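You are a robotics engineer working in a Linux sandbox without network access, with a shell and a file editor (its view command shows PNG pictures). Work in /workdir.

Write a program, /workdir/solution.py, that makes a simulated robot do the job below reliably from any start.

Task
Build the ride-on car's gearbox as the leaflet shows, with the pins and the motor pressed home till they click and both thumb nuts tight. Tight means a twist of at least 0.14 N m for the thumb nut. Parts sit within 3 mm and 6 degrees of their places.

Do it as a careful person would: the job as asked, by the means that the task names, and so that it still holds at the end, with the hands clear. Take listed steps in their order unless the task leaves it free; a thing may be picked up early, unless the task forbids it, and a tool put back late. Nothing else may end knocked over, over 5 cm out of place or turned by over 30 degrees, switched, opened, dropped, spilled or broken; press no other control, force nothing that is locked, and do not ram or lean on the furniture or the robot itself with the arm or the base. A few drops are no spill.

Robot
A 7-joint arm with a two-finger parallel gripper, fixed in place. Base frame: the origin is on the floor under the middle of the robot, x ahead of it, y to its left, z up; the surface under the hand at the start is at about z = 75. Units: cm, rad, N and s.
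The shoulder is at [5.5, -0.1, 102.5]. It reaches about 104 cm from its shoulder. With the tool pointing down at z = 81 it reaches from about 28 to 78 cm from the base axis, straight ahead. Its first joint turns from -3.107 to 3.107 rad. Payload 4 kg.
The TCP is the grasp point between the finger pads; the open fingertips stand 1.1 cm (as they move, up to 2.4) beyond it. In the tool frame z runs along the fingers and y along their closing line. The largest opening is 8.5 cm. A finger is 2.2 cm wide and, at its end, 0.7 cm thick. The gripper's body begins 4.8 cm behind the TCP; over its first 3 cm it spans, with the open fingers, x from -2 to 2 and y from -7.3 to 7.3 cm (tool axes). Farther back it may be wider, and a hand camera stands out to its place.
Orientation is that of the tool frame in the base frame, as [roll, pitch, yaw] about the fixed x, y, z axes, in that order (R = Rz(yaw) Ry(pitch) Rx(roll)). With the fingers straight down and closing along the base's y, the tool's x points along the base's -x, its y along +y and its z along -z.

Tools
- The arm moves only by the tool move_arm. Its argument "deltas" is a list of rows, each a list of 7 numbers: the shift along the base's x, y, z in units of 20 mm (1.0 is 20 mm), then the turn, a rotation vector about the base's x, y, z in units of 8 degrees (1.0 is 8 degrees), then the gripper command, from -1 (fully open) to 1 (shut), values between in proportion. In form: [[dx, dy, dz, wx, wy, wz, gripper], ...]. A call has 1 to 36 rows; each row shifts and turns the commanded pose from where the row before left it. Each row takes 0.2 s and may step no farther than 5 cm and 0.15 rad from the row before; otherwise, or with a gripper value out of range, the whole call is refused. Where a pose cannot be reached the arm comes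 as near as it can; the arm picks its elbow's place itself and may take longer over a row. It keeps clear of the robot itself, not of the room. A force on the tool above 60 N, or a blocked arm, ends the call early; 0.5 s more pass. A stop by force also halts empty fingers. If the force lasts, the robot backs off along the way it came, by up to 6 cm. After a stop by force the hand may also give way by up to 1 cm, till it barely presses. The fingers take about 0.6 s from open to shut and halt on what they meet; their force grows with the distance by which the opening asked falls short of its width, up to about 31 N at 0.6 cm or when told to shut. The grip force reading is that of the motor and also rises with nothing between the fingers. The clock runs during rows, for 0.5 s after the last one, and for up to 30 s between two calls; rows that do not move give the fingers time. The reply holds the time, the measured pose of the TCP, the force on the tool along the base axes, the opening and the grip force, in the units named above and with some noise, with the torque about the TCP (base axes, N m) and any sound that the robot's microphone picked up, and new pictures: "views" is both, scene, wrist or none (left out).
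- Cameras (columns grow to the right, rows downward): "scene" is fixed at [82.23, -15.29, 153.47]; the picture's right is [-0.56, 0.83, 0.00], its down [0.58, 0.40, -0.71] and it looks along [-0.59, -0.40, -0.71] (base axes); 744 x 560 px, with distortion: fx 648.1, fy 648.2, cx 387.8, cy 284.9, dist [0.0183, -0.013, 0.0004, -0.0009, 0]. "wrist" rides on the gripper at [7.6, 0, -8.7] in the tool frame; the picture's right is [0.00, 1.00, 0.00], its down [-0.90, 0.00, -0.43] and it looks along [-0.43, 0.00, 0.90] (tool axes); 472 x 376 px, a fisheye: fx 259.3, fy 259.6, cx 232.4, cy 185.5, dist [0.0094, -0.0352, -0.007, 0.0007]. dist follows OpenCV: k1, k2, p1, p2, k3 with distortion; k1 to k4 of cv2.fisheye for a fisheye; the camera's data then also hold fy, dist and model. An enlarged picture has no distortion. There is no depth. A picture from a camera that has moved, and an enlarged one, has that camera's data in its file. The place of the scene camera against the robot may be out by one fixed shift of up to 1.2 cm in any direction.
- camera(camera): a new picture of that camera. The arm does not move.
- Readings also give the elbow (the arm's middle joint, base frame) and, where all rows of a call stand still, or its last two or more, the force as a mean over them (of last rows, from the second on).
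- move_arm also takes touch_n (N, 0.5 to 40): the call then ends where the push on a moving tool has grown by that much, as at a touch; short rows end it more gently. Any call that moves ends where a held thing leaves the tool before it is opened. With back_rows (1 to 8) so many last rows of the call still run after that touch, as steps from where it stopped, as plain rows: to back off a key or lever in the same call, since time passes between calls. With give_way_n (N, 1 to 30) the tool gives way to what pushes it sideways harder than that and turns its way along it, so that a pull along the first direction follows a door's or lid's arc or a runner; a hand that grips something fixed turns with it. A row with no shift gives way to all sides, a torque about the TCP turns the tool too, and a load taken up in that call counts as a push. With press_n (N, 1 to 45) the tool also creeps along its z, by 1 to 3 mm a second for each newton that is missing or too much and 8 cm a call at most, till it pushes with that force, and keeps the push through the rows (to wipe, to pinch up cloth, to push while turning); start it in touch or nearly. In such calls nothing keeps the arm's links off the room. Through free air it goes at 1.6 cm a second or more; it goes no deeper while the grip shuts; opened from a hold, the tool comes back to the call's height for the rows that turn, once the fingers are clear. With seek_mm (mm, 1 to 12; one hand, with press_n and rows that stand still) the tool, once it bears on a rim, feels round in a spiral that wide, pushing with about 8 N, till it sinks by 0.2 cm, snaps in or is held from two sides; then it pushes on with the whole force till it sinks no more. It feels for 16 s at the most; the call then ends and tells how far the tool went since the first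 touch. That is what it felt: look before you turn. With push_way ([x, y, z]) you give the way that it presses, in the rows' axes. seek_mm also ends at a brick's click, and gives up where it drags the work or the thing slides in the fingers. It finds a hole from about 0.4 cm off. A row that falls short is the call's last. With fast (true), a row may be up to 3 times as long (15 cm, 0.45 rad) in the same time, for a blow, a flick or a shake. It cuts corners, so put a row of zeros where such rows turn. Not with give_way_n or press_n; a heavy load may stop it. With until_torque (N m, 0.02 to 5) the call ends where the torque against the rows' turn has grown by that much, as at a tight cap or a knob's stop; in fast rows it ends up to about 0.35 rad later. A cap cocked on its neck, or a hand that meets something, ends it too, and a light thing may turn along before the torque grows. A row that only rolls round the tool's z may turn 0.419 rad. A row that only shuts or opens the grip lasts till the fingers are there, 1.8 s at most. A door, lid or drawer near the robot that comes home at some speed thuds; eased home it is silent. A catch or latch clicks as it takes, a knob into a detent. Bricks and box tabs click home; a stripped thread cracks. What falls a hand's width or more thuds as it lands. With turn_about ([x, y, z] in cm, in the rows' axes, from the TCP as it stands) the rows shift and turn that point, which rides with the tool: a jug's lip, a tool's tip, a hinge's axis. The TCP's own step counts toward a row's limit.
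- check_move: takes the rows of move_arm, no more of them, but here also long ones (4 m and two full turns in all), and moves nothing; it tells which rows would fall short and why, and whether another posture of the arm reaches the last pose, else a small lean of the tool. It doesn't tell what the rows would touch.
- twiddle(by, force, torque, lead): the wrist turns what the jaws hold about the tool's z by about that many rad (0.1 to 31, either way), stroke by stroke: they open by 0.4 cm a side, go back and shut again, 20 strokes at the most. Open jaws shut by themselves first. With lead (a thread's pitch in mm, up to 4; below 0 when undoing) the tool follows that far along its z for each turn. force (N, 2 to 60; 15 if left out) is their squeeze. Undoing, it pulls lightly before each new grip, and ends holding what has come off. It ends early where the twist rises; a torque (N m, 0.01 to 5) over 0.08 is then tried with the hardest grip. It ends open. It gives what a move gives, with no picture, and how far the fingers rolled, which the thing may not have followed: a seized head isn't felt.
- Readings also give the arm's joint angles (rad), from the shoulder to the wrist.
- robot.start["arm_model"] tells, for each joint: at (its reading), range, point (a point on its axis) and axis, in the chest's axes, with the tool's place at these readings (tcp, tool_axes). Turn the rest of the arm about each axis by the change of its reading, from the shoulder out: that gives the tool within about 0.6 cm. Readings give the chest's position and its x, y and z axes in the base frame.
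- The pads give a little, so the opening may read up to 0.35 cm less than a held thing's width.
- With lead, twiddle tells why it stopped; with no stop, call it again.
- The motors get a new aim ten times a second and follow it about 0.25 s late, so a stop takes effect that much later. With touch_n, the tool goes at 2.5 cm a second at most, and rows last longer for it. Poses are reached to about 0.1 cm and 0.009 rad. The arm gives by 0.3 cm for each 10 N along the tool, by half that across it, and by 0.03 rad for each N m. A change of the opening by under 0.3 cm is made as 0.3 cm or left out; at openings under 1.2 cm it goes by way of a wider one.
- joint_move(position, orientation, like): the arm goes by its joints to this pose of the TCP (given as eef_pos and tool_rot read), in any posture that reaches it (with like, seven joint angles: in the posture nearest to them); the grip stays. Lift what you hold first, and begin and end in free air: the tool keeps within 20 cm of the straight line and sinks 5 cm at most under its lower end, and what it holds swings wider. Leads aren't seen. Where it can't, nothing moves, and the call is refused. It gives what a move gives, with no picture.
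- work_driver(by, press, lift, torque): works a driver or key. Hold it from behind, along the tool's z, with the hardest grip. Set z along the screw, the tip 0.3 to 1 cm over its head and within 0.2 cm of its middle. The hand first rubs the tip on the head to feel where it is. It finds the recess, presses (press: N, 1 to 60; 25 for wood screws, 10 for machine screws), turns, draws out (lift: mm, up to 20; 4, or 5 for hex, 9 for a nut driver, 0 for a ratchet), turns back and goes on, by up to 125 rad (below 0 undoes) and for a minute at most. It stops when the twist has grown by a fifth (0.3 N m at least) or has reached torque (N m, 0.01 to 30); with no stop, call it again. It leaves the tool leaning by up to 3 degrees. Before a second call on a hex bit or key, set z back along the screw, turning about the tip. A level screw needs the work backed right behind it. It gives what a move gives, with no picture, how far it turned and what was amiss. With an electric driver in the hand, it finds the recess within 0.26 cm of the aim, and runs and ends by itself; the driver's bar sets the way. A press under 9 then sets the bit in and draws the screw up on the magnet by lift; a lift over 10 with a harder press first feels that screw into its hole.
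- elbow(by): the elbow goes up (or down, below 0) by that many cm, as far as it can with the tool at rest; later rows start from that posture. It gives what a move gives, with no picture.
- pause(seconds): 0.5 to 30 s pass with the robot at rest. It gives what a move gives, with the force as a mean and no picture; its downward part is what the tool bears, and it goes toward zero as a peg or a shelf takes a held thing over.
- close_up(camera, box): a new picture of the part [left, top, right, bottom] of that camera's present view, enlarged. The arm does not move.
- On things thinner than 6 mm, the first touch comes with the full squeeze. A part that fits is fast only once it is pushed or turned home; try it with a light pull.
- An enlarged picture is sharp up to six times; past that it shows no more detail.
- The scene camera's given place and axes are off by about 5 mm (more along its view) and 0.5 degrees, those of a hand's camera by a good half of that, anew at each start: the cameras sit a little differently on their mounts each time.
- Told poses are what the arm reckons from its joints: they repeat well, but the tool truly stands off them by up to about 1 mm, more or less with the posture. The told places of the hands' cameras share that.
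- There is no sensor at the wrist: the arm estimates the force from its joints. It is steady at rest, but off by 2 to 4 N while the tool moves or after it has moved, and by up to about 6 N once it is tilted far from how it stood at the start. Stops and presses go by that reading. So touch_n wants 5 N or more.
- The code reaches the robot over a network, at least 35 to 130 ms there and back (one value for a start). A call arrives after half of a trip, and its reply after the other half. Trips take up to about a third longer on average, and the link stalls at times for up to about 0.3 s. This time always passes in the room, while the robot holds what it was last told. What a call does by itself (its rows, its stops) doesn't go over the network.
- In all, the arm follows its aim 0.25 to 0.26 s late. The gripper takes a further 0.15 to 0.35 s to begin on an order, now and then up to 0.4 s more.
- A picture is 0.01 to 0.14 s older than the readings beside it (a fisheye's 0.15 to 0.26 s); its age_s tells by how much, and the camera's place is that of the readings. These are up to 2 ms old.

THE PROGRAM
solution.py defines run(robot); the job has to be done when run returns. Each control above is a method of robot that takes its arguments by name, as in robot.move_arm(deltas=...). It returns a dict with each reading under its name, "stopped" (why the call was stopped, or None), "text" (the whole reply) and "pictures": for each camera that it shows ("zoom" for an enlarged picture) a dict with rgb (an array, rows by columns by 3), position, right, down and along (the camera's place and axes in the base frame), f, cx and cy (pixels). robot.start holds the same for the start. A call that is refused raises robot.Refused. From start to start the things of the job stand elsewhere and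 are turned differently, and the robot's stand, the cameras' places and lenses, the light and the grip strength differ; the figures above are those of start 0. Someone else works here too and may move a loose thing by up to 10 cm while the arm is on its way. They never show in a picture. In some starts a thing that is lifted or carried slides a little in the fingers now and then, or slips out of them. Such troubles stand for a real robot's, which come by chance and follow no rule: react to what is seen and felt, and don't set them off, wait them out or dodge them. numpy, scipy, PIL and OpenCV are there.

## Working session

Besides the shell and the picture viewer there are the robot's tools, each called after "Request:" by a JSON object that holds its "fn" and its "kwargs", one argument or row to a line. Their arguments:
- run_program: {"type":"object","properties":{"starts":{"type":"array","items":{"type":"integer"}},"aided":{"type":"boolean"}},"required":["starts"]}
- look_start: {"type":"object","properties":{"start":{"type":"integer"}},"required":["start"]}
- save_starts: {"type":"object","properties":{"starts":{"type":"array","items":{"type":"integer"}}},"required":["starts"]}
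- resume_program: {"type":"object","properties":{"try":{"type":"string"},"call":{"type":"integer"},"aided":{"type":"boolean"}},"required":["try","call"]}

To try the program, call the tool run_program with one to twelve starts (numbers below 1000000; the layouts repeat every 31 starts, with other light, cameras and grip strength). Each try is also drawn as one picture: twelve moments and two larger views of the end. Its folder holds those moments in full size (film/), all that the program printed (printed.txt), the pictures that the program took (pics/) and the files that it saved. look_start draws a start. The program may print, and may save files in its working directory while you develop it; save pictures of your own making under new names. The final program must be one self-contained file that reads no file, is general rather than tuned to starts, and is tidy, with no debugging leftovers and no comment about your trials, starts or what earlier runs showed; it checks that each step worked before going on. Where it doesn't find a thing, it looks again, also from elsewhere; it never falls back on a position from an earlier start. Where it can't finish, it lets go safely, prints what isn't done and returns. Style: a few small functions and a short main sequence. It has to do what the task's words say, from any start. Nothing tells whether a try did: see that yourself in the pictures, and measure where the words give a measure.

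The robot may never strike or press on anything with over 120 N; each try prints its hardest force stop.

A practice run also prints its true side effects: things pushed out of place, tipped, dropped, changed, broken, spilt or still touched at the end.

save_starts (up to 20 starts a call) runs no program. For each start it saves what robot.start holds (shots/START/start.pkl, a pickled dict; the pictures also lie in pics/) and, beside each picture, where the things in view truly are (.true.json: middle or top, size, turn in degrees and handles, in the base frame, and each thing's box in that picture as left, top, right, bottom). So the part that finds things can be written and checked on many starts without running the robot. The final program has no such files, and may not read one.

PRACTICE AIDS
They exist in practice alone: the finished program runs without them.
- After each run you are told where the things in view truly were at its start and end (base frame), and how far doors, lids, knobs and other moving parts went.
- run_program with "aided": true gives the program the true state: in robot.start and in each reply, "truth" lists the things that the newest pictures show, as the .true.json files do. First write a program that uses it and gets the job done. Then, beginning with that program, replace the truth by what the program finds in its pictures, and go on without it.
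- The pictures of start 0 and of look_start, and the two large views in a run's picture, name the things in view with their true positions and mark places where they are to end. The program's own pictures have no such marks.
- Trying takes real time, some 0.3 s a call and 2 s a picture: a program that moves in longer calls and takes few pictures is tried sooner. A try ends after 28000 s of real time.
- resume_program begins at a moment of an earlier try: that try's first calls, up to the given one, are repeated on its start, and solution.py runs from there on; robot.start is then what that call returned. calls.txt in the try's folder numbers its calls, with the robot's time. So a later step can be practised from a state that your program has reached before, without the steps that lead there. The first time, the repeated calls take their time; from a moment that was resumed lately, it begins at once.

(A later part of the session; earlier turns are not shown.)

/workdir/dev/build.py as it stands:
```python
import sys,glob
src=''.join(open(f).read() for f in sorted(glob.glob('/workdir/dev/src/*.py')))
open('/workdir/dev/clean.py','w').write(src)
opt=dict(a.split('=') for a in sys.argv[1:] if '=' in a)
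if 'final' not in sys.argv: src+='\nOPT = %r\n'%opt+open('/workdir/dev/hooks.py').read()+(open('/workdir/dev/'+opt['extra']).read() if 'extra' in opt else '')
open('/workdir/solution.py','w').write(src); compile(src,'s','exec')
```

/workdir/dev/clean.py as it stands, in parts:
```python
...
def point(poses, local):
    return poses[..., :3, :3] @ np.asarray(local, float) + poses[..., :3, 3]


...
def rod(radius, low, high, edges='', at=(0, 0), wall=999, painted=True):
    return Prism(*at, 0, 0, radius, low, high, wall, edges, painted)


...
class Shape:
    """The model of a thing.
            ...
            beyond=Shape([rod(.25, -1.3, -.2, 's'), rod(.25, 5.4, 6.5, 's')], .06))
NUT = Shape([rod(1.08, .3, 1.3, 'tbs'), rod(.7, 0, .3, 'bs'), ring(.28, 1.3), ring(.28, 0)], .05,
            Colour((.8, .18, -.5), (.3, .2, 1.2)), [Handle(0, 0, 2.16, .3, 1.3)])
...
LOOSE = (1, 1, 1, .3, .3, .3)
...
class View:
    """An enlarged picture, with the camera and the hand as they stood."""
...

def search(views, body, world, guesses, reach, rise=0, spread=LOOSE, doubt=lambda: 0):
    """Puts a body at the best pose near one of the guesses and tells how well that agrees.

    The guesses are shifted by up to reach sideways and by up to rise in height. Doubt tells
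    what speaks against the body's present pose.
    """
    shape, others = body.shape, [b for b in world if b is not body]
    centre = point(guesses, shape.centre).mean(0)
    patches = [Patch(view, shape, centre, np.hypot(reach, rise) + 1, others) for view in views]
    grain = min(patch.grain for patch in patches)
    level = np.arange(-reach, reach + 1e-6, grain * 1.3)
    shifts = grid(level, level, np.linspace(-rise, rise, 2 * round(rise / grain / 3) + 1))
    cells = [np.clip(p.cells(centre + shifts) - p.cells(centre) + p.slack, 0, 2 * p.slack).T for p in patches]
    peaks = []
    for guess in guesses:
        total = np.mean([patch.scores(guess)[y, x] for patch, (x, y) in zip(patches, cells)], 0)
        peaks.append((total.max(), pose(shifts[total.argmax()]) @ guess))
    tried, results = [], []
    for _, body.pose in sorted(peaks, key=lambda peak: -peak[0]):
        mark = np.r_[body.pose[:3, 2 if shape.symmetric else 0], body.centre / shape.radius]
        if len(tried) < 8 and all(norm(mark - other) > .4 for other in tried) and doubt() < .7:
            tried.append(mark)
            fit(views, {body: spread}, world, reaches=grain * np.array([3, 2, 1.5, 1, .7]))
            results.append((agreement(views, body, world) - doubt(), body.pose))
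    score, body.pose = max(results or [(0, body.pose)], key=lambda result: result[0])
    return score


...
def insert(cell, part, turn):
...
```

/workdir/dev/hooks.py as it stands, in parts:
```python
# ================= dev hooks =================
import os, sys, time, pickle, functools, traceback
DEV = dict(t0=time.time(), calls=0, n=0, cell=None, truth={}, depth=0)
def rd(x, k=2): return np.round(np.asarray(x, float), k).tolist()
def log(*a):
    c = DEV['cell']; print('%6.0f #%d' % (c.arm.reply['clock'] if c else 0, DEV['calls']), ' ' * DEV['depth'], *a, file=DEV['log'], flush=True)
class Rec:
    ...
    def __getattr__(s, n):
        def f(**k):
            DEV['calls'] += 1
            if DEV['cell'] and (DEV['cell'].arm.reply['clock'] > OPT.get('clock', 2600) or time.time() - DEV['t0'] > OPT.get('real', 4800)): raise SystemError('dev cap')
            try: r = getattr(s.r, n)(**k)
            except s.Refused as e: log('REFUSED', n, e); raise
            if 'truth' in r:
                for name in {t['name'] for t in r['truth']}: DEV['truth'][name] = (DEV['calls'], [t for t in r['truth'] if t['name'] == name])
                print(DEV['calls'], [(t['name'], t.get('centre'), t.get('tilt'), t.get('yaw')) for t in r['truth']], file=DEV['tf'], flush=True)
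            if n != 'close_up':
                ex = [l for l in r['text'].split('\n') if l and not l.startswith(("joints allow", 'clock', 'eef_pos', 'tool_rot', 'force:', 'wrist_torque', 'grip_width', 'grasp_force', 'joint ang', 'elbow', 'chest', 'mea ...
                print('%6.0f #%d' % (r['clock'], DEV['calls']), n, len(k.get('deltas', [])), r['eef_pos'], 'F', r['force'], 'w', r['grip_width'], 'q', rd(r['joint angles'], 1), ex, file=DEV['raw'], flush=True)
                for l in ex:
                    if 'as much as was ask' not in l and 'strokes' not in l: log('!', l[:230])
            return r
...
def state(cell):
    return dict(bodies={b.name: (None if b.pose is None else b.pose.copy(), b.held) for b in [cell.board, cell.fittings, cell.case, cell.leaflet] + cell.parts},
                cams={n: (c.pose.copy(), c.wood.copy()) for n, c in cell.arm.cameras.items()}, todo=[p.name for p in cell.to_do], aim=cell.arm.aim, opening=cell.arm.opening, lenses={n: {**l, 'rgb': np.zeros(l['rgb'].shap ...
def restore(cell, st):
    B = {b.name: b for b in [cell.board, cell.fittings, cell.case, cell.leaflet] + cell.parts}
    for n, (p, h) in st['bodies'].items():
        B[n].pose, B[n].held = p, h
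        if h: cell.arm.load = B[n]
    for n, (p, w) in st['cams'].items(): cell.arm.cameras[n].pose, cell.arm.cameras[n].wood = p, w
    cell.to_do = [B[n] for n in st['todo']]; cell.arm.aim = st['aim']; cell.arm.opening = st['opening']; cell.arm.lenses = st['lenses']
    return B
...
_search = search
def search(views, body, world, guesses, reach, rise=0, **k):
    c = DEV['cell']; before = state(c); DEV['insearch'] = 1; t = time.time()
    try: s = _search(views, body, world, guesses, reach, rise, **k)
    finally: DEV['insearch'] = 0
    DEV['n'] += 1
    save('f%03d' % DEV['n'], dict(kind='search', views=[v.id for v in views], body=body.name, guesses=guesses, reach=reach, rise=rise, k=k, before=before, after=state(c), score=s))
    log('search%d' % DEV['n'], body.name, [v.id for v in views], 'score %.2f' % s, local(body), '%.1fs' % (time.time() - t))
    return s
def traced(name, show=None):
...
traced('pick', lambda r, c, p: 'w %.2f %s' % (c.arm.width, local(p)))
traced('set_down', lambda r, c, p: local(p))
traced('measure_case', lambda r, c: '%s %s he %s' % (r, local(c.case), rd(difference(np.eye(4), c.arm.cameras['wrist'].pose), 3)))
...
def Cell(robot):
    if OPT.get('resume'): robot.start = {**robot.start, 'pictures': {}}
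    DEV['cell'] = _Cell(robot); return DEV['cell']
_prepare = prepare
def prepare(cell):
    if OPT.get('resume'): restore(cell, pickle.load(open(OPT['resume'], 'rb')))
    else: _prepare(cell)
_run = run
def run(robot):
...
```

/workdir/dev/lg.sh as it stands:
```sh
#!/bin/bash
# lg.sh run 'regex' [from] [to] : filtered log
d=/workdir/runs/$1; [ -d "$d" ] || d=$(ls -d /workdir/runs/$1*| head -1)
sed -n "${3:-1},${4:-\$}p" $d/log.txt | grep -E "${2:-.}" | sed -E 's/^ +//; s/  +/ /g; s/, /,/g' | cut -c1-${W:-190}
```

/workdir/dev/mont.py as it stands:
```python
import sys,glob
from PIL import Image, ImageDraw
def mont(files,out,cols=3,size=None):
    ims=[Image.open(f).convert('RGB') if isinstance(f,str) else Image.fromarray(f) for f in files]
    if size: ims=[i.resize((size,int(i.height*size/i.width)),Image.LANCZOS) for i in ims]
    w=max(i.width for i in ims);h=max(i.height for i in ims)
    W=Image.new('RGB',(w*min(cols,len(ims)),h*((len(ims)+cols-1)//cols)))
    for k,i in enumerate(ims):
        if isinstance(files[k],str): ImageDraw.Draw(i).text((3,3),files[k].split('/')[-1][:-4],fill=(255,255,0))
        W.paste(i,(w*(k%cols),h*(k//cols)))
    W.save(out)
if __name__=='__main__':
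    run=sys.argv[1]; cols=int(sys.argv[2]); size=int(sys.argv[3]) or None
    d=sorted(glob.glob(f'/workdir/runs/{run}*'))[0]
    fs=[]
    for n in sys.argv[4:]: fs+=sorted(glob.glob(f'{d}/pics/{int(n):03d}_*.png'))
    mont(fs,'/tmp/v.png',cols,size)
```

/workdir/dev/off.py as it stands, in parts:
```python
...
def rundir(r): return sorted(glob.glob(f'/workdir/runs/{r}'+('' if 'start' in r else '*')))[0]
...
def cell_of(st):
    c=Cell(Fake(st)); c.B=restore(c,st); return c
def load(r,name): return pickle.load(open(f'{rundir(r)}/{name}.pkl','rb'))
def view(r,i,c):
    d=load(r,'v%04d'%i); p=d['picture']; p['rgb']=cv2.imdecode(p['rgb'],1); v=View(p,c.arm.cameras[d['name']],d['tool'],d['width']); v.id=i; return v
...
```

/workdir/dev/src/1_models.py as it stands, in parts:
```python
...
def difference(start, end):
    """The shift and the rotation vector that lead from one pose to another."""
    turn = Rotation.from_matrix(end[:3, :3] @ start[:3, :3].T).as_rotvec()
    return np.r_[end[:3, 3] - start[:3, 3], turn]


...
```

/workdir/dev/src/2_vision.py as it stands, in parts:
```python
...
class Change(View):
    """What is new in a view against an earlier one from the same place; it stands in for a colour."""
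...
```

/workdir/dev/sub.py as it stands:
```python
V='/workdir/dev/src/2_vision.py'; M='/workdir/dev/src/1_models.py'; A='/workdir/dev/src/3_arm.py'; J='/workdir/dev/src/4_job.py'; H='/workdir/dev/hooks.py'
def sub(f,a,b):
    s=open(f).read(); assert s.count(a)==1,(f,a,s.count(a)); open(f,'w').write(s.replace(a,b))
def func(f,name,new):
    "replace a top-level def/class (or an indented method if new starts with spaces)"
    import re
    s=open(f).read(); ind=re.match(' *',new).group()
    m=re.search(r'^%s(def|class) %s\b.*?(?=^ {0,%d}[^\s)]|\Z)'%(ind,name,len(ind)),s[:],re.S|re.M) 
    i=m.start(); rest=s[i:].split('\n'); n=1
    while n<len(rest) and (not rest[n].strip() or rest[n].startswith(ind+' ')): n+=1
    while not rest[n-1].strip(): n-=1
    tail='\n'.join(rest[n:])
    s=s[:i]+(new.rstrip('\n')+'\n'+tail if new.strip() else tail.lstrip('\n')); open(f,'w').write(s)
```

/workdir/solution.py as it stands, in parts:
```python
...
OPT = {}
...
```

```bash
cd /workdir/dev; cat > /tmp/e6.py <<'EOF'
import sys; sys.path.insert(0,'/workdir/dev')
from sub import *
sub(M,"NUT = Shape([rod(1.08,","NUT = Shape([rod(1.065,")
sub(H,"""            try: r = getattr(s.r, n)(**k)
""","""            fault = False; load = DEV['cell'] and DEV['cell'].arm.load
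            if n == 'move_arm' and load and 'drop' in OPT and re.search(OPT['drop'], load.name) and len(k['deltas']) > 11 and 'touch_n' not in k and load.name not in DEV.setdefault('dropped', []):
                DEV['dropped'].append(load.name); rng = DEV.setdefault('rng', np.random.default_rng(int(s.start['pictures']['scene']['rgb'].sum()) if s.start['pictures'] else 1))
                if rng.random() < float(OPT.get('p', 1)):
                    rows = k['deltas'] + [[0] * 6 + [1]] * 6; i = int(rng.integers(0, len(k['deltas']) - 1)); g = 1 - min(DEV['cell'].arm.width + 1.5, 8.5) / 4.25
                    k['deltas'] = (rows[:i] + [row[:6] + [g] for row in rows[i:i + 6]])[:36]; fault = True; log('PRACTICE DROP', load.name, i, 'of', len(rows) - 6)
            try: r = getattr(s.r, n)(**k)
""")
sub(H,"""            if 'truth' in r:
""","""            if fault: r['stopped'] = 'the held thing left the tool'
            if 'truth' in r:
""")
sub(H,"import os, sys, time,","import re, os, sys, time,")
sub(H,"OPT.get('clock', 2600)","float(OPT.get('clock', 2800))")
sub(H,"OPT.get('real', 4800)","float(OPT.get('real', 4800))")
sub(H,"def search(views, body, world, guesses, reach, rise=0, **k):","def search(views, body, world, guesses, reach, rise=0, spread=LOOSE, doubt=lambda: 0):")
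sub(H,"_search(views, body, world, guesses, reach, rise, **k)","_search(views, body, world, guesses, reach, rise, spread, doubt)")
sub(H,"rise=rise, k=k, before","rise=rise, k={}, change=isinstance(views[0], Change), before")
sub(H,"traced('set_down'","traced('leads', lambda r, c, v, p: p.name + ' ' + str([(round(float(s), 2), rd(point(inv(c.case.pose), x)[:2], 0)) for s, x in r]))\ntraced('set_down'")
sub(H,"""    if OPT.get('resume'): restore(cell, pickle.load(open(OPT['resume'], 'rb')))
    else: _prepare(cell)
""","""    if OPT.get('resume'):
        st = pickle.load(open(OPT['resume'], 'rb')); restore(cell, st)
        for i in st.get('first', []):
            d = pickle.load(open(os.path.dirname(OPT['resume']) + '/v%04d.pkl' % i, 'rb')); d['picture']['rgb'] = cv2.imdecode(d['picture']['rgb'], 1)
            cell.first_views.append(View(d['picture'], cell.arm.cameras['wrist'], d['tool'], d['width'])); cell.first_views[-1].id = i
    else: _prepare(cell)
""")
sub(H,"todo=[p.name for p in cell.to_do], aim","first=[v.id for v in cell.first_views], todo=[p.name for p in cell.to_do], aim")
EOF
python3 /tmp/e6.py; python3 build.py 'drop=pin [13]' 'stop=output gear'; python3 -m pyflakes clean.py 2>/dev/null
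```

```text
(no output)
```

Request:
{"fn": "run_program", "kwargs": {
  "starts": [0,9,13,3],
  "aided": true
}}

```text
start 0: the program ran to its end; ended at 1299 s after 371 calls; force stops 0; side effects: none; picture: runs/020_start0/film.png
truly, at the start (base frame, cm): output gear middle [3.8, -67.6, 77.4], turned 161.0 degrees; blue gear middle [-2.8, -44.1, 76.5], turned 141.0 degrees; orange gear middle [13.7, -45.1, 77.7], turned 161.0 degrees; green gear middle [13.9, -55.6, 77.6], turned -42.0 degrees; gearbox cover middle [60.7, -61.4, 78.8], turned 93.0 degrees; steel pin middle [58.2, -49.3, 79.0], turned 180.0 degrees; steel pin middle [54.8, -49.3, 79.0], turned 180.0 degrees; steel pin middle [51.4, -49.3, 79.0], turned 180.0 degrees; steel pin middle [48.0, -49.3, 79.0], turned 180.0 degrees; thumb nut middle [30.7, -46.4, 77.0], turned -28.0 degrees; thumb nut middle [46.2, -41.7, 77.0], turned -146.0 degrees; drive motor middle [51.0, -66.9, 79.7], turned 54.0 degrees; gearbox case middle [31.9, -55.5, 79.9], turned 180.0 degrees; gearbox job board middle [32.0, -55.5, 77.1], turned 180.0 degrees; toy gearbox leaflet middle [15.2, -83.2, 88.3], turned -180.0 degrees
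truly, at the end (base frame, cm): output gear middle [3.8, -67.6, 77.4], turned 161.0 degrees; blue gear middle [-2.8, -44.1, 76.5], turned 141.0 degrees; orange gear middle [13.7, -45.1, 77.7], turned 161.0 degrees; green gear middle [13.9, -55.6, 77.6], turned -42.0 degrees; gearbox cover middle [60.7, -61.4, 78.8], turned 93.0 degrees; steel pin middle [58.1, -49.3, 79.0], turned -180.0 degrees; steel pin middle [57.1, -48.8, 78.2], turned 102.0 degrees; steel pin middle [32.6, -56.6, 79.3], turned 75.0 degrees; steel pin middle [36.6, -55.5, 79.3], turned 131.0 degrees; thumb nut middle [30.7, -46.4, 77.0], turned -28.0 degrees; thumb nut middle [46.2, -41.7, 77.0], turned -146.0 degrees; drive motor middle [51.0, -66.9, 79.7], turned 54.0 degrees; test button middle [42.0, -80.0, 77.0], slid to -0.0 (shut 0.0, open 0.3); battery tester middle [42.0, -84.0, 76.5], turned 180.0 degrees; screwdriver middle [56.3, -74.3, 75.8], turned -160.0 degrees; gearbox case middle [31.9, -55.5, 79.9], turned -180.0 degrees
truly, parts that move: test button slides from 0 (shut) to 3 (open) mm: -0 at the start, -0 to -0 on the way, -0 at the end; tester spring slides from 0 (shut) to 3 (open) mm: -0 at the start, -0 to -0 on the way, -0 at the end; charger switch slides from 0 (shut) to 14 (open) mm: 0 at the start, 0 to 0 on the way, 0 at the end
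pin 1: it slipped out of the fingers
pin 3: it slipped out of the fingers
pin 3: the hand cannot get at it
pin 3: the hand cannot get at it
pin 3: the hand cannot get at it
pin 3: the hand cannot get at it
pin 3: the hand cannot get at it
pin 3: the hand cannot get at it
pin 3: the hand cannot get at it
pin 3: the hand cannot get at it
pin 3: the hand cannot get at it
Stopped: the pin 3 is not in place. Not done: pin 3, pin 4, output gear, blue gear, orange gear, green gear, cover, thumb nut 1, thumb nut 2, motor

start 9: the program ran to its end; ended at 1564 s after 405 calls; force stops 0; side effects: none; picture: runs/020_start9/film.png
truly, at the start (base frame, cm): output gear middle [45.8, -50.5, 77.4], turned 113.0 degrees; blue gear middle [39.2, -28.0, 77.7], turned 55.0 degrees; orange gear middle [68.0, -31.1, 77.7], turned -114.0 degrees; green gear middle [53.5, -14.9, 77.6], turned 6.0 degrees; gearbox cover middle [87.2, -15.0, 79.0], turned 141.0 degrees; steel pin middle [76.0, -0.8, 79.0], turned -135.0 degrees; steel pin middle [73.6, -3.2, 79.0], turned -135.0 degrees; steel pin middle [71.2, -5.6, 79.0], turned -135.0 degrees; steel pin middle [68.8, -8.0, 79.0], turned -135.0 degrees; thumb nut middle [80.8, -1.4, 77.0], turned -91.0 degrees; thumb nut middle [43.3, -21.1, 76.0], turned -153.0 degrees; drive motor middle [47.9, -36.0, 79.7], turned 153.0 degrees
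truly, at the end (base frame, cm): output gear middle [45.8, -50.5, 77.4], turned 113.0 degrees; blue gear middle [39.2, -28.0, 77.7], turned 55.0 degrees; orange gear middle [68.0, -31.1, 77.7], turned -114.0 degrees; green gear middle [53.5, -14.9, 77.6], turned 6.0 degrees; gearbox cover middle [87.2, -15.0, 79.0], turned 141.0 degrees; steel pin middle [59.1, -27.2, 79.3], turned 150.0 degrees; steel pin middle [60.1, -24.5, 79.3], turned 114.0 degrees; steel pin middle [63.1, -24.0, 79.3], turned 90.0 degrees; steel pin middle [65.2, -20.4, 79.3], turned -110.0 degrees; thumb nut middle [80.8, -1.4, 77.0], turned -91.0 degrees; thumb nut middle [43.3, -21.1, 76.0], turned -153.0 degrees; drive motor middle [47.9, -36.0, 79.7], turned 153.0 degrees; gearbox case middle [61.8, -23.8, 79.9], turned -135.0 degrees; gearbox job board middle [61.9, -23.7, 77.1], turned -135.0 degrees; toy gearbox leaflet middle [68.7, -55.7, 88.3], turned -135.0 degrees; test button middle [86.3, -33.9, 77.0], slid to -0.0 (shut 0.0, open 0.3)
truly, parts that move: test button slides from 0 (shut) to 3 (open) mm: -0 at the start, -0 to -0 on the way, -0 at the end; tester spring slides from 0 (shut) to 3 (open) mm: -0 at the start, -0 to -0 on the way, -0 at the end
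pin 1: it slipped out of the fingers
pin 3: it slipped out of the fingers
pin 3: it is no longer there
Stopped: dev stop. Not done: output gear, blue gear, orange gear, green gear, cover, thumb nut 1, thumb nut 2, motor

start 13: the program ran to its end; ended at 805 s after 202 calls; force stops 0; side effects: none; picture: runs/020_start13/film.png
truly, at the start (base frame, cm): output gear middle [46.2, -52.7, 77.4], turned 64.0 degrees; blue gear middle [73.4, -27.0, 77.7], turned -97.0 degrees; orange gear middle [52.8, -33.7, 77.7], turned 35.0 degrees; green gear middle [37.3, -43.8, 77.6], turned -63.0 degrees; gearbox cover middle [87.5, -5.6, 78.8], turned -47.0 degrees; steel pin middle [76.0, -0.8, 79.0], turned -135.0 degrees; steel pin middle [73.6, -3.2, 79.0], turned -135.0 degrees; steel pin middle [71.2, -5.6, 79.0], turned -135.0 degrees; steel pin middle [68.8, -8.0, 79.0], turned -135.0 degrees; thumb nut middle [44.2, -19.5, 76.1], turned 42.0 degrees; thumb nut middle [46.9, -28.4, 77.0], turned 23.0 degrees; drive motor middle [54.6, -17.5, 79.7], turned 66.0 degrees; gearbox case middle [61.8, -23.8, 79.9], turned -135.0 degrees; gearbox job board middle [61.9, -23.7, 77.1], turned -135.0 degrees
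truly, at the end (base frame, cm): output gear middle [46.2, -52.7, 77.4], turned 64.0 degrees; blue gear middle [73.4, -27.0, 77.7], turned -97.0 degrees; orange gear middle [52.8, -33.7, 77.7], turned 35.0 degrees; green gear middle [37.3, -43.8, 77.6], turned -63.0 degrees; gearbox cover middle [87.5, -5.6, 78.8], turned -47.0 degrees; steel pin middle [76.0, -0.8, 79.0], turned -135.0 degrees; steel pin middle [73.6, -3.2, 79.0], turned -135.0 degrees; steel pin middle [71.2, -5.6, 79.0], turned -135.0 degrees; steel pin middle [67.2, -23.4, 76.9], turned 130.0 degrees; thumb nut middle [44.2, -19.5, 76.1], turned 42.0 degrees; thumb nut middle [46.9, -28.4, 77.0], turned 23.0 degrees; drive motor middle [54.6, -17.5, 79.7], turned 66.0 degrees; gearbox case middle [61.8, -23.8, 79.9], turned -135.0 degrees; gearbox job board middle [61.9, -23.7, 77.1], turned -135.0 degrees; toy gearbox leaflet middle [65.8, -56.1, 88.3], turned -134.0 degrees; test button middle [86.3, -33.9, 77.0], slid to -0.0 (shut 0.0, open 0.3)
truly, parts that move: test button slides from 0 (shut) to 3 (open) mm: -0 at the start, -0 to -0 on the way, -0 at the end
pin 1: it slipped out of the fingers
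pin 1: it slipped out of the fingers
clearing the hand: stopped in row 1: the held thing left the tool; the commanded pose is now the measured one
pin 1: the hand cannot get at it
pin 1: the hand cannot get at it
pin 1: the hand cannot get at it
pin 1: the hand cannot get at it
pin 1: the hand cannot get at it
pin 1: the hand cannot get at it
pin 1: the hand cannot get at it
pin 1: the hand cannot get at it
Stopped: the pin 1 is not in place. Not done: pin 1, pin 2, pin 3, pin 4, output gear, blue gear, orange gear, green gear, cover, thumb nut 1, thumb nut 2, motor

start 3: the program ran to its end; ended at 528 s after 128 calls; force stops 0; side effects: none; picture: runs/020_start3/film.png
truly, at the start (base frame, cm): output gear middle [37.3, -40.0, 77.1], turned 62.0 degrees; blue gear middle [50.8, -22.8, 77.7], turned 47.0 degrees; orange gear middle [58.3, -31.8, 77.7], turned 55.0 degrees; green gear middle [61.9, -12.2, 77.6], turned 49.0 degrees; gearbox cover middle [89.6, -7.8, 78.8], turned -78.0 degrees; steel pin middle [79.5, 2.8, 79.0], turned -135.0 degrees; steel pin middle [77.1, 0.4, 79.0], turned -135.0 degrees; steel pin middle [74.7, -2.0, 79.0], turned -135.0 degrees; steel pin middle [72.3, -4.4, 79.0], turned -135.0 degrees; thumb nut middle [63.4, -5.1, 77.0], turned -154.0 degrees; thumb nut middle [75.1, -10.0, 77.0], turned 93.0 degrees; drive motor middle [56.4, -9.7, 79.7], turned 37.0 degrees; gearbox case middle [65.3, -20.2, 79.9], turned -135.0 degrees; gearbox job board middle [65.4, -20.1, 77.1], turned -135.0 degrees
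truly, at the end (base frame, cm): output gear middle [37.3, -40.0, 77.1], turned 62.0 degrees; blue gear middle [50.8, -22.8, 77.7], turned 47.0 degrees; orange gear middle [58.3, -31.8, 77.7], turned 55.0 degrees; green gear middle [61.9, -12.2, 77.6], turned 49.0 degrees; gearbox cover middle [89.6, -7.8, 78.8], turned -78.0 degrees; steel pin middle [79.5, 2.8, 79.0], turned -135.0 degrees; steel pin middle [77.1, 0.4, 79.0], turned -135.0 degrees; steel pin middle [74.7, -2.0, 79.0], turned -135.0 degrees; steel pin middle [69.5, -14.7, 76.9], turned 56.0 degrees; thumb nut middle [63.4, -5.1, 77.0], turned -154.0 degrees; thumb nut middle [75.1, -10.0, 77.0], turned 93.0 degrees; drive motor middle [56.4, -9.7, 79.7], turned 37.0 degrees; gearbox case middle [65.3, -20.2, 79.9], turned -135.0 degrees; gearbox job board middle [65.4, -20.1, 77.1], turned -135.0 degrees; toy gearbox leaflet middle [67.6, -55.1, 88.3], turned -137.0 degrees; test button middle [89.8, -30.4, 77.0], slid to -0.0 (shut 0.0, open 0.3)
truly, parts that move: test button slides from 0 (shut) to 3 (open) mm: -0 at the start, -0 to -0 on the way, -0 at the end
pin 1: it slipped out of the fingers
pin 1: the hand cannot get at it
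pin 1: the hand cannot get at it
pin 1: the hand cannot get at it
pin 1: the hand cannot get at it
pin 1: the hand cannot get at it
pin 1: the hand cannot get at it
pin 1: the hand cannot get at it
pin 1: the hand cannot get at it
pin 1: the hand cannot get at it
Stopped: the pin 1 is not in place. Not done: pin 1, pin 2, pin 3, pin 4, output gear, blue gear, orange gear, green gear, cover, thumb nut 1, thumb nut 2, motor
```

```bash
cd /workdir/dev; for s in 0 9 13 3; do echo == $s; W=175 ./lg.sh 020_start$s 'choose_grasp|pick|=====|SETBACK|check|inspect|!|lower|gap|drag|set_down|leads|DROP|survey pin|end,' | awk '!/leads (out|blue|ora|green|cover|thumb|motor)/' | head -62; done
```

```text
== 0
0 #1 ! out of reach,approached as far as the arm can: row 1
84 #27 inspect True motor [-19.06,11.5,-0.06] t0.0 y-31.4 ERR@27 [-0.0,-0.0,-0.0] tilt 0/0 
84 #27 ===== pin 1
104 #33 inspect True pin 1 [-16.13,-6.13,-0.06] t0.0 y38.6 ERR@33 [-0.0,-0.0,-0.1] tilt 0/0 
104 #33 choose_grasp pin 1 cost 0.13 lean 0 slant 0 w 0.5 at [-0.0,0.0,5.89] twist 50 
104 #33 choose_grasp none (8s)
133 #38 pick w 0.49 hand [-0.08,-0.0,5.91] ax [0.0,0.0,-1.0] 
133 #39 PRACTICE DROP pin 1 9 of 22
136 #39 attempt SETBACK it slipped out of the fingers
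155 #48 inspect False pin 1 [-9.01,-2.52,1.43] t78.3 y86.5 ERR@48 [-1.9,-3.4,-0.6] tilt 78/0 
183 #55 inspect False pin 1 [-20.33,-7.24,0.72] t89.8 y0.1 ERR@55 [-1.8,1.1,-1.9] tilt 90/0 
209 #63 leads pin 1 [(0.85,[-12.0,-3.0]),(0.73,[-17.0,-6.0]),(0.51,[35.0,1.0]),(0.49,[27.0,-12.0]),(0.41,[-35.0,-6.0]),(0.29,[26.0,-3.0])] 
209 #63 survey pin 1 [[-11.0,-3.0,-0.0],[-17.0,-3.0,-1.0],None] (13s)
237 #69 inspect True pin 1 [-10.73,-3.37,-0.05] t0.0 y46.5 ERR@69 [-0.0,0.0,-0.1] tilt 0/0 
237 #69 choose_grasp pin 1 cost 0.21 lean 0 slant 0 w 0.5 at [0.0,0.0,5.89] twist -5 
237 #69 choose_grasp pin 1 cost 14.25 lean 138 slant 42 w 0.5 at [0.68,-0.39,2.58] twist 67 (4s)
266 #75 pick w 0.49 hand [-0.02,-0.0,5.85] ax [-0.0,0.0,-1.0] 
271 #81 measure_gap hand [-0.02,0.05,5.83] ax [-0.002,-0.007,-1.0] ERR@81 [-0.1,0.0,-0.1] tilt 1/0 
282 #92 lower 0.12 of 0.30 off [0.08,-0.13] lag 0.75 F [-0.8,2.6,12.6] 
284 #95 dragging True 
290 #100 ! heard: snap
291 #100 lower 1.01 of 1.20 off [0.07,-0.18] lag 0.73 F [0.0,1.7,12.2] CLICK 
295 #105 check [-4.7,-0.02,0.27] t0.9 y94.0 left -0.03 off [0.0,0.02] ERR@105 [-0.1,-0.0,0.0] tilt 1/1 
295 #105 ===== pin 2
312 #111 inspect True pin 2 [-19.6,-6.16,-0.05] t0.1 y-174.4 ERR@111 [-0.0,0.0,0.0] tilt 0/0 
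312 #111 choose_grasp pin 2 cost 0.25 lean 0 slant 0 w 0.5 at [-0.0,0.0,5.89] twist 17 
312 #111 choose_grasp none (4s)
336 #116 pick w 0.49 hand [0.01,-0.0,5.82] ax [0.0,0.0,-1.0] 
346 #122 measure_gap hand [-0.01,0.04,5.87] ax [0.001,-0.004,-1.0] ERR@122 [-0.1,-0.0,0.0] tilt 0/0 
354 #130 lower 0.32 of 0.30 off [0.03,-0.04] lag 0.15 F [0.9,-2.8,3.6] 
355 #132 ! heard: snap
356 #132 lower 1.00 of 1.20 off [0.05,-0.07] lag 0.61 F [-0.9,2.0,12.8] CLICK 
361 #137 check [-0.73,1.06,0.23] t0.3 y116.0 left -0.07 off [-0.01,0.0] ERR@137 [-0.0,0.0,-0.0] tilt 0/0 
361 #137 ===== pin 3
380 #144 inspect True pin 3 [-22.99,-6.07,-0.07] t0.0 y-50.9 ERR@144 [-0.0,-0.0,-0.0] tilt 0/0 
380 #144 choose_grasp pin 3 cost 0.58 lean 6 slant 6 w 0.5 at [-0.16,0.04,5.93] twist 32 
380 #144 choose_grasp none (4s)
405 #149 pick w 0.49 hand [-0.44,-0.0,5.87] ax [0.105,0.0,-0.995] 
405 #150 PRACTICE DROP pin 3 3 of 29
408 #150 attempt SETBACK it slipped out of the fingers
426 #159 inspect False pin 3 [-20.96,-4.29,0.21] t90.0 y-6.6 ERR@159 [-6.9,-2.0,-1.6] tilt 90/90 
451 #166 inspect False pin 3 [-22.14,-4.89,0.16] t36.2 y168.0 ERR@166 [-1.7,-2.0,0.5] tilt 36/90 
475 #174 leads pin 3 [(0.92,[-16.0,-6.0]),(0.71,[-25.0,-6.0]),(0.55,[-1.0,1.0]),(0.42,[28.0,-15.0]),(0.39,[-38.0,-15.0]),(0.35,[-35.0,-0.0])] 
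475 #174 survey pin 3 [[-15.0,-5.0,1.0],[-23.0,-6.0,1.0],None] (12s)
502 #180 inspect False pin 3 [-15.49,-4.84,0.49] t90.0 y-179.8 ERR@180 [-7.2,-1.8,-1.3] tilt 90/90 
526 #186 inspect False pin 3 [-25.88,-4.51,-1.19] t90.0 y-2.8 ERR@186 [-2.0,-1.9,-3.0] tilt 90/90 
579 #196 inspect False pin 3 [-20.53,-4.88,0.23] t90.0 y-0.4 ERR@196 [-7.4,-1.7,-1.5] tilt 90/90 
631 #206 inspect False pin 3 [-20.47,-7.18,0.49] t90.0 y-0.1 ERR@206 [-7.4,0.6,-1.3] tilt 90/90 
680 #216 inspect False pin 3 [-24.46,5.1,0.2] t90.0 y-88.5 ERR@216 [-1.9,-8.6,-2.4] tilt 90/0 
730 #226 inspect False pin 3 [-33.27,-13.94,0.19] t90.0 y-4.2 ERR@226 [5.3,7.6,-1.6] tilt 90/90 
786 #237 inspect False pin 3 [-2.49,-3.45,0.51] t90.0 y-167.7 ERR@237 [0.2,4.0,-2.4] tilt 90/0 
893 #255 inspect True pin 3 [-25.95,17.36,-1.14] t89.3 y-176.2 ERR@255 [2.3,-23.2,-3.7] tilt 89/0 
893 #255 choose_grasp none 
893 #255 choose_grasp none 
893 #255 pick SETBACK the hand cannot get at it
893 #255 attempt SETBACK the hand cannot get at it
921 #264 inspect True pin 3 [-28.99,18.46,-1.43] t69.1 y4.8 ERR@264 [0.4,-24.7,-3.1] tilt 69/0 
921 #264 choose_grasp none (5s)
921 #264 choose_grasp none 
921 #264 pick SETBACK the hand cannot get at it
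921 #264 attempt SETBACK the hand cannot get at it
956 #273 inspect True pin 3 [-23.89,18.74,-1.21] t89.5 y-163.7 ERR@273 [0.2,-24.1,-3.8] tilt 90/0 
== 9
0 #1 ! out of reach,approached as far as the arm can: row 1
95 #29 inspect True motor [18.47,-1.16,-0.06] t0.0 y172.2 ERR@29 [-0.0,-0.0,-0.0] tilt 0/0 
95 #29 ===== pin 1
114 #35 inspect True pin 1 [-16.14,-6.23,-0.05] t0.0 y41.0 ERR@35 [0.0,-0.0,-0.1] tilt 0/0 
114 #35 choose_grasp pin 1 cost 0.13 lean 0 slant 0 w 0.5 at [-0.0,-0.0,5.89] twist 52 
114 #35 choose_grasp none (8s)
143 #40 pick w 0.48 hand [-0.05,-0.0,5.79] ax [0.0,0.0,-1.0] 
143 #41 PRACTICE DROP pin 1 4 of 22
146 #41 attempt SETBACK it slipped out of the fingers
165 #50 inspect True pin 1 [-9.2,-5.38,0.19] t89.4 y-179.4 ERR@50 [-0.0,-0.1,0.0] tilt 89/90 
165 #50 choose_grasp pin 1 cost 8.27 lean 72 slant 17 w 0.5 at [-2.43,0.0,4.93] twist 48 (6s)
165 #50 choose_grasp pin 1 cost 8.26 lean 66 slant 25 w 0.5 at [-2.48,0.0,5.02] twist -110 (10s)
200 #55 pick w 0.48 hand [-3.53,-0.0,4.25] ax [0.914,0.0,-0.407] 
211 #61 measure_gap hand [-3.55,0.08,4.3] ax [0.909,-0.013,-0.417] ERR@61 [-0.1,-0.1,-0.0] tilt 1/1 
219 #68 lower 0.05 of 0.30 off [0.01,-0.03] lag 0.73 F [1.8,0.8,10.9] 
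221 #71 dragging True 
225 #75 ! heard: snap
227 #75 lower 1.02 of 1.20 off [-0.01,-0.05] lag 0.65 F [1.1,1.5,10.2] CLICK 
231 #80 check [-4.67,0.02,0.2] t0.4 y-2.0 left -0.10 off [-0.01,-0.04] ERR@80 [-0.0,-0.1,-0.0] tilt 0/1 
231 #80 ===== pin 2
246 #86 inspect True pin 2 [-19.53,-6.38,-0.09] t0.2 y79.3 ERR@86 [0.0,-0.0,-0.0] tilt 0/0 
246 #86 choose_grasp pin 2 cost 0.17 lean 0 slant 0 w 0.5 at [-0.0,-0.0,5.89] twist 50 
246 #86 choose_grasp none (5s)
275 #91 pick w 0.48 hand [-0.02,-0.0,5.88] ax [0.0,0.0,-1.0] 
286 #97 measure_gap hand [-0.02,-0.01,5.85] ax [0.002,0.008,-1.0] ERR@97 [-0.0,-0.1,-0.0] tilt 1/0 
292 #102 lower 0.35 of 0.30 off [0.0,0.02] lag 0.13 F [-0.9,0.3,4.1] 
293 #104 ! heard: snap
294 #104 lower 1.02 of 1.20 off [0.01,0.02] lag 0.59 F [-2.5,2.4,11.2] CLICK 
299 #109 check [-0.73,1.05,0.21] t0.5 y107.1 left -0.09 off [-0.01,-0.0] ERR@109 [0.0,-0.1,-0.0] tilt 0/0 
299 #109 ===== pin 3
318 #116 inspect True pin 3 [-22.85,-6.27,-0.07] t0.1 y90.9 ERR@116 [-0.0,-0.1,-0.0] tilt 0/0 
318 #116 choose_grasp pin 3 cost 0.53 lean 0 slant 0 w 0.5 at [-0.0,0.0,5.89] twist 18 
318 #116 choose_grasp none (5s)
343 #121 pick w 0.48 hand [0.05,-0.0,5.93] ax [0.0,0.0,-1.0] 
343 #122 PRACTICE DROP pin 3 10 of 26
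347 #122 attempt SETBACK it slipped out of the fingers
367 #131 inspect False pin 3 [-5.34,-5.43,0.18] t90.0 y153.5 ERR@131 [-1.0,5.0,-2.7] tilt 90/0 
394 #137 inspect False pin 3 [-21.81,-7.41,0.5] t90.0 y-180.0 ERR@137 [-2.1,-0.6,-2.1] tilt 90/0 
417 #145 leads pin 3 [(0.69,[-14.0,-4.0]),(0.63,[-23.0,-6.0]),(0.46,[-2.0,2.0]),(0.45,[-20.0,-6.0]),(0.44,[-6.0,1.0]),(0.41,[22.0,6.0])] 
417 #145 survey pin 3 [[-13.0,-4.0,0.0],[-23.0,-5.0,-0.0],[-16.0,-5.0,0.0],[-3.0,4.0,2.0]] (39s)
465 #152 inspect False pin 3 [-12.91,-4.03,-0.2] t36.2 y-161.5 ERR@152 [0.6,1.3,-0.7] tilt 36/0 
491 #159 inspect False pin 3 [-20.22,-5.0,0.51] t90.0 y173.0 ERR@159 [-1.3,-3.6,-2.1] tilt 90/0 
516 #166 inspect False pin 3 [-15.21,-7.41,0.56] t90.0 y-179.9 ERR@166 [1.0,5.8,-2.0] tilt 90/0 
572 #176 inspect False pin 3 [-8.81,2.83,0.47] t89.9 y-91.7 ERR@176 [3.1,2.7,-2.4] tilt 90/0 
632 #187 inspect False pin 3 [8.67,3.15,1.34] t70.5 y-88.1 ERR@187 [-7.0,-6.5,-0.6] tilt 71/0 
689 #197 inspect False pin 3 [-4.13,-14.85,0.22] t90.0 y168.4 ERR@197 [-11.8,2.8,-2.4] tilt 90/0 
741 #207 inspect False pin 3 [4.28,-14.97,0.52] t90.0 y165.4 ERR@207 [-12.6,9.1,-2.4] tilt 90/0 
823 #221 inspect False pin 3 [13.51,14.01,0.13] t90.0 y175.9 ERR@221 [1.0,-17.6,-2.7] tilt 90/0 
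875 #231 inspect False pin 3 [-22.22,-5.07,0.22] t90.0 y180.0 ERR@231 [-0.2,-1.9,-2.3] tilt 90/0 
928 #241 inspect False pin 3 [2.52,4.38,2.0] t77.4 y-9.4 ERR@241 [-2.0,-6.2,-0.3] tilt 77/0 
1030 #259 inspect False pin 3 [-13.9,15.11,0.15] t89.9 y-159.9 ERR@259 [18.2,-2.0,-2.7] tilt 90/0 
1083 #270 inspect False pin 3 [13.02,13.48,0.14] t90.0 y170.5 ERR@270 [1.1,-17.1,-2.7] tilt 90/0 
1135 #280 inspect False pin 3 [-33.37,13.68,-1.23] t89.9 y-90.0 ERR@280 [17.3,-7.3,-3.8] tilt 90/0 
1218 #295 inspect False pin 3 [-27.99,-14.63,0.23] t90.0 y176.7 ERR@295 [-2.7,8.8,-2.4] tilt 90/0 
1275 #306 inspect True pin 3 [26.12,-13.75,0.13] t89.7 y-171.2 ERR@306 [-27.9,-6.4,-2.7] tilt 90/0 
1275 #306 choose_grasp pin 3 cost 12.84 lean 48 slant 44 w 0.5 at [-2.12,0.57,4.03] twist 61 (28s)
1275 #306 choose_grasp pin 3 cost 7.46 lean 48 slant 42 w 0.5 at [-2.42,0.0,5.45] twist 127 (7s)
1312 #308 pick SETBACK it is no longer there
1312 #308 attempt SETBACK it is no longer there
1333 #317 inspect False pin 3 [26.81,-14.4,0.2] t90.0 y177.6 ERR@317 [-28.5,-6.8,-2.7] tilt 90/0 
1362 #324 inspect False pin 3 [-21.08,-4.89,0.5] t90.0 y178.4 ERR@324 [-0.8,-2.9,-2.1] tilt 90/0 
1388 #333 leads pin 3 [(0.87,[-23.0,-6.0]),(0.72,[-14.0,-4.0]),(0.65,[-1.0,1.0]),(0.48,[18.0,-2.0]),(0.34,[-0.0,9.0]),(0.34,[4.0,-20.0])] 
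== 13
0 #1 ! out of reach,approached as far as the arm can: row 1
102 #30 inspect True motor [0.7,-9.5,0.05] t0.0 y-167.8 ERR@30 [0.0,0.0,0.1] tilt 0/0 
102 #30 ===== pin 1
122 #36 inspect True pin 1 [-16.1,-6.2,0.03] t0.0 y71.4 ERR@36 [0.0,0.1,0.0] tilt 0/0 
122 #36 choose_grasp pin 1 cost 0.09 lean 0 slant 0 w 0.5 at [-0.0,-0.0,5.89] twist 52 
122 #36 choose_grasp none (5s)
150 #41 pick w 0.49 hand [-0.04,-0.0,5.84] ax [0.0,0.0,-1.0] 
150 #42 PRACTICE DROP pin 1 5 of 16
153 #42 attempt SETBACK it slipped out of the fingers
170 #51 inspect False pin 1 [-8.54,2.52,0.53] t90.0 y-86.7 ERR@51 [-0.2,-3.6,-0.4] tilt 90/76 
198 #57 inspect False pin 1 [-15.15,-7.3,0.57] t90.0 y-179.8 ERR@57 [-2.0,-0.4,-2.0] tilt 90/0 
223 #65 leads pin 1 [(0.86,[-16.0,-6.0]),(0.58,[-11.0,-1.0]),(0.48,[16.0,-19.0]),(0.48,[0.0,-10.0]),(0.44,[-9.0,-17.0]),(0.39,[32.0,-3.0])] 
223 #65 survey pin 1 [[-13.0,-4.0,0.0],[-16.0,-5.0,0.0],None] (16s)
255 #72 inspect True pin 1 [-9.49,-0.44,0.58] t91.7 y-131.7 ERR@72 [0.2,0.0,-0.4] tilt 92/76 
255 #72 choose_grasp pin 1 cost 6.18 lean 60 slant 32 w 0.5 at [-2.24,0.0,4.95] twist -91 (4s)
255 #72 choose_grasp pin 1 cost 13.56 lean 84 slant 4 w 0.5 at [-2.03,0.0,2.81] twist -72 (21s)
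298 #77 pick w 0.49 hand [3.2,-0.0,4.43] ax [-0.866,0.0,-0.5] 
311 #84 measure_gap hand [3.23,-0.02,4.46] ax [-0.875,-0.007,-0.484] ERR@84 [-0.0,-0.5,-0.1] tilt 1/168 
319 #93 lower 0.35 of 0.30 off [0.06,-0.03] lag -0.06 F [0.0,-1.1,2.9] 
327 #100 lower SETBACK it slipped out of the fingers
327 #100 attempt SETBACK it slipped out of the fingers
327 #101 ! stopped in row 1: the held thing left the tool; the commanded pose is now the measured one
355 #111 inspect False pin 1 [-2.69,3.36,0.56] t54.8 y-162.6 ERR@111 [-0.1,1.0,1.6] tilt 55/90 
381 #117 inspect False pin 1 [-15.2,-7.3,0.55] t90.0 y-179.8 ERR@117 [-2.0,-0.4,-2.0] tilt 90/0 
404 #125 leads pin 1 [(0.87,[-16.0,-6.0]),(0.82,[-4.0,4.0]),(0.62,[-9.0,-17.0]),(0.56,[13.0,-11.0]),(0.44,[28.0,-3.0]),(0.38,[-5.0,-16.0])] 
404 #125 survey pin 1 [[-2.0,3.0,0.0],[-14.0,-4.0,-1.0],None] (12s)
432 #131 inspect True pin 1 [-1.64,3.08,0.48] t90.1 y169.2 ERR@131 [0.1,0.1,0.0] tilt 90/90 
432 #131 choose_grasp none (10s)
432 #131 choose_grasp none (10s)
432 #131 pick SETBACK the hand cannot get at it
432 #131 attempt SETBACK the hand cannot get at it
480 #140 inspect True pin 1 [-1.59,3.13,0.47] t90.0 y169.6 ERR@140 [0.1,0.0,0.0] tilt 90/90 
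480 #140 choose_grasp none (8s)
480 #140 choose_grasp none (11s)
480 #140 pick SETBACK the hand cannot get at it
480 #140 attempt SETBACK the hand cannot get at it
529 #149 inspect True pin 1 [-1.61,3.36,0.42] t90.5 y175.4 ERR@149 [0.1,0.1,-0.0] tilt 90/90 
529 #149 choose_grasp none (6s)
529 #149 choose_grasp none (9s)
529 #149 pick SETBACK the hand cannot get at it
529 #149 attempt SETBACK the hand cannot get at it
574 #158 inspect True pin 1 [-1.6,3.19,0.46] t90.2 y170.4 ERR@158 [0.1,0.0,0.0] tilt 90/90 
574 #158 choose_grasp none (8s)
574 #158 choose_grasp none (9s)
574 #158 pick SETBACK the hand cannot get at it
574 #158 attempt SETBACK the hand cannot get at it
623 #168 inspect True pin 1 [-1.59,3.35,0.47] t89.9 y172.1 ERR@168 [0.2,-0.0,0.0] tilt 90/90 
623 #168 choose_grasp none (15s)
623 #168 choose_grasp none (10s)
623 #168 pick SETBACK the hand cannot get at it
623 #168 attempt SETBACK the hand cannot get at it
672 #177 inspect True pin 1 [-1.62,3.35,0.43] t90.2 y175.5 ERR@177 [0.1,0.1,-0.0] tilt 90/90 
672 #177 choose_grasp none (11s)
672 #177 choose_grasp none (9s)
672 #177 pick SETBACK the hand cannot get at it
672 #177 attempt SETBACK the hand cannot get at it
719 #187 inspect True pin 1 [-1.59,3.1,0.46] t90.0 y169.4 ERR@187 [0.1,0.0,0.0] tilt 90/90 
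719 #187 choose_grasp none (8s)
719 #187 choose_grasp none (10s)
719 #187 pick SETBACK the hand cannot get at it
719 #187 attempt SETBACK the hand cannot get at it
768 #196 inspect True pin 1 [-1.59,3.37,0.52] t91.4 y176.5 ERR@196 [0.1,0.1,0.0] tilt 91/90 
== 3
0 #1 ! out of reach,approached as far as the arm can: row 1
92 #28 inspect True motor [-1.16,-13.81,-0.03] t0.0 y99.1 ERR@28 [-0.0,0.0,0.0] tilt 0/0 
92 #28 ===== pin 1
112 #34 inspect True pin 1 [-16.19,-6.19,0.08] t0.0 y107.0 ERR@34 [0.1,0.0,0.1] tilt 0/0 
112 #34 choose_grasp pin 1 cost 0.19 lean 0 slant 0 w 0.5 at [-0.0,-0.0,5.89] twist 49 
112 #34 choose_grasp none (7s)
140 #39 pick w 0.48 hand [0.0,-0.0,5.87] ax [0.0,0.0,-1.0] 
140 #40 PRACTICE DROP pin 1 23 of 26
147 #40 attempt SETBACK it slipped out of the fingers
164 #49 inspect True pin 1 [-7.13,1.61,0.65] t89.4 y-78.7 ERR@49 [-0.1,-0.2,0.2] tilt 89/90 
164 #49 choose_grasp none (7s)
164 #49 choose_grasp none (5s)
164 #49 pick SETBACK the hand cannot get at it
164 #49 attempt SETBACK the hand cannot get at it
207 #58 inspect True pin 1 [-7.13,1.6,0.64] t89.8 y-79.2 ERR@58 [-0.1,-0.1,0.1] tilt 90/90 
207 #58 choose_grasp none (8s)
207 #58 choose_grasp none (8s)
207 #58 pick SETBACK the hand cannot get at it
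207 #58 attempt SETBACK the hand cannot get at it
252 #67 inspect True pin 1 [-7.15,1.6,0.64] t89.5 y-78.7 ERR@67 [-0.1,-0.1,0.2] tilt 90/90 
252 #67 choose_grasp none (9s)
252 #67 choose_grasp none (6s)
252 #67 pick SETBACK the hand cannot get at it
252 #67 attempt SETBACK the hand cannot get at it
298 #76 inspect True pin 1 [-7.13,1.59,0.62] t89.8 y-79.2 ERR@76 [-0.1,-0.1,0.1] tilt 90/90 
298 #76 choose_grasp none (6s)
298 #76 choose_grasp none (5s)
298 #76 pick SETBACK the hand cannot get at it
298 #76 attempt SETBACK the hand cannot get at it
339 #85 inspect True pin 1 [-7.14,1.59,0.62] t89.5 y-78.9 ERR@85 [-0.1,-0.1,0.1] tilt 90/90 
339 #85 choose_grasp none (9s)
339 #85 choose_grasp none (5s)
339 #85 pick SETBACK the hand cannot get at it
339 #85 attempt SETBACK the hand cannot get at it
380 #94 inspect True pin 1 [-7.15,1.59,0.62] t89.5 y-78.8 ERR@94 [-0.1,-0.1,0.1] tilt 90/90 
380 #94 choose_grasp none (6s)
380 #94 choose_grasp none (6s)
380 #94 pick SETBACK the hand cannot get at it
380 #94 attempt SETBACK the hand cannot get at it
420 #103 inspect True pin 1 [-7.37,1.58,0.42] t89.4 y-77.5 ERR@103 [-0.0,-0.0,-0.1] tilt 89/90 
420 #103 choose_grasp none (5s)
420 #103 choose_grasp none (5s)
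420 #103 pick SETBACK the hand cannot get at it
420 #103 attempt SETBACK the hand cannot get at it
458 #112 inspect True pin 1 [-7.13,1.58,0.66] t90.1 y-79.2 ERR@112 [-0.1,-0.1,0.2] tilt 90/90 
458 #112 choose_grasp none (7s)
458 #112 choose_grasp none (6s)
458 #112 pick SETBACK the hand cannot get at it
458 #112 attempt SETBACK the hand cannot get at it
501 #122 inspect True pin 1 [-7.36,1.57,0.56] t91.5 y-78.2 ERR@122 [-0.0,0.0,-0.0] tilt 92/90 
501 #122 choose_grasp none (4s)
501 #122 choose_grasp none (5s)
501 #122 pick SETBACK the hand cannot get at it
501 #122 attempt SETBACK the hand cannot get at it
528 #128 end,real 749 s TODO ['pin 1','pin 2','pin 3','pin 4','output gear','blue gear','orange gear','green gear','cover','thumb nut 1','thumb nut 2','motor']
```

```bash
cd /workdir/dev; cat > /tmp/t2.py <<'EOF'
import sys; sys.path.insert(0,'/workdir/dev')
from off import *
ims=[]
for r,last in (('020_start0',174),('020_start9',145),('020_start13',65)):
    st=load(r,'s_end'); c=cell_of(st); first=[view(r,i,c) for i in st['first']]
    ids=sorted(int(os.path.basename(f)[1:-4]) for f in glob.glob(rundir(r)+'/v*.pkl')); ids=[i for i in ids if i<=last][-4:]
    vs=[view(r,i,c) for i in ids]
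    for v,e in zip(vs,first):
        print(rd(difference(v.tool,e.tool),3), v.log.shape)
    ims+=[np.uint8(np.clip(128+200*Change(v,e).log,0,255)) for v,e in zip(vs,first)]
    if r=='020_start0': ims+=[v.picture['rgb'] for v in vs]
mont(ims,'/tmp/v.png',4,450)
EOF
python3 /tmp/t2.py
```

```text
[-0.1, 0.18, 0.03, -0.001, -0.001, -0.002] (472, 472, 3)
[-0.06, 0.03, 0.0, 0.0, -0.004, 0.003] (472, 472, 3)
[-0.14, 0.0, 0.01, -0.001, 0.005, 0.004] (472, 472, 3)
[-0.16, -0.08, 0.0, 0.001, 0.002, 0.004] (472, 472, 3)
[-0.09, -0.08, 0.08, 0.004, -0.002, 0.009] (472, 472, 3)
[-0.09, -0.04, 0.02, 0.01, -0.002, -0.002] (472, 472, 3)
[-0.11, -0.08, 0.04, 0.004, -0.007, 0.002] (472, 472, 3)
[-0.11, -0.05, 0.09, -0.002, 0.003, 0.0] (472, 472, 3)
[-0.07, -0.2, 0.07, 0.001, -0.002, -0.007] (472, 472, 3)
[-0.08, -0.22, 0.04, 0.003, -0.001, 0.008] (472, 472, 3)
[0.02, -0.15, -0.06, 0.0, -0.007, -0.006] (472, 472, 3)
[0.05, -0.16, -0.08, -0.002, 0.003, 0.0] (472, 472, 3)
```

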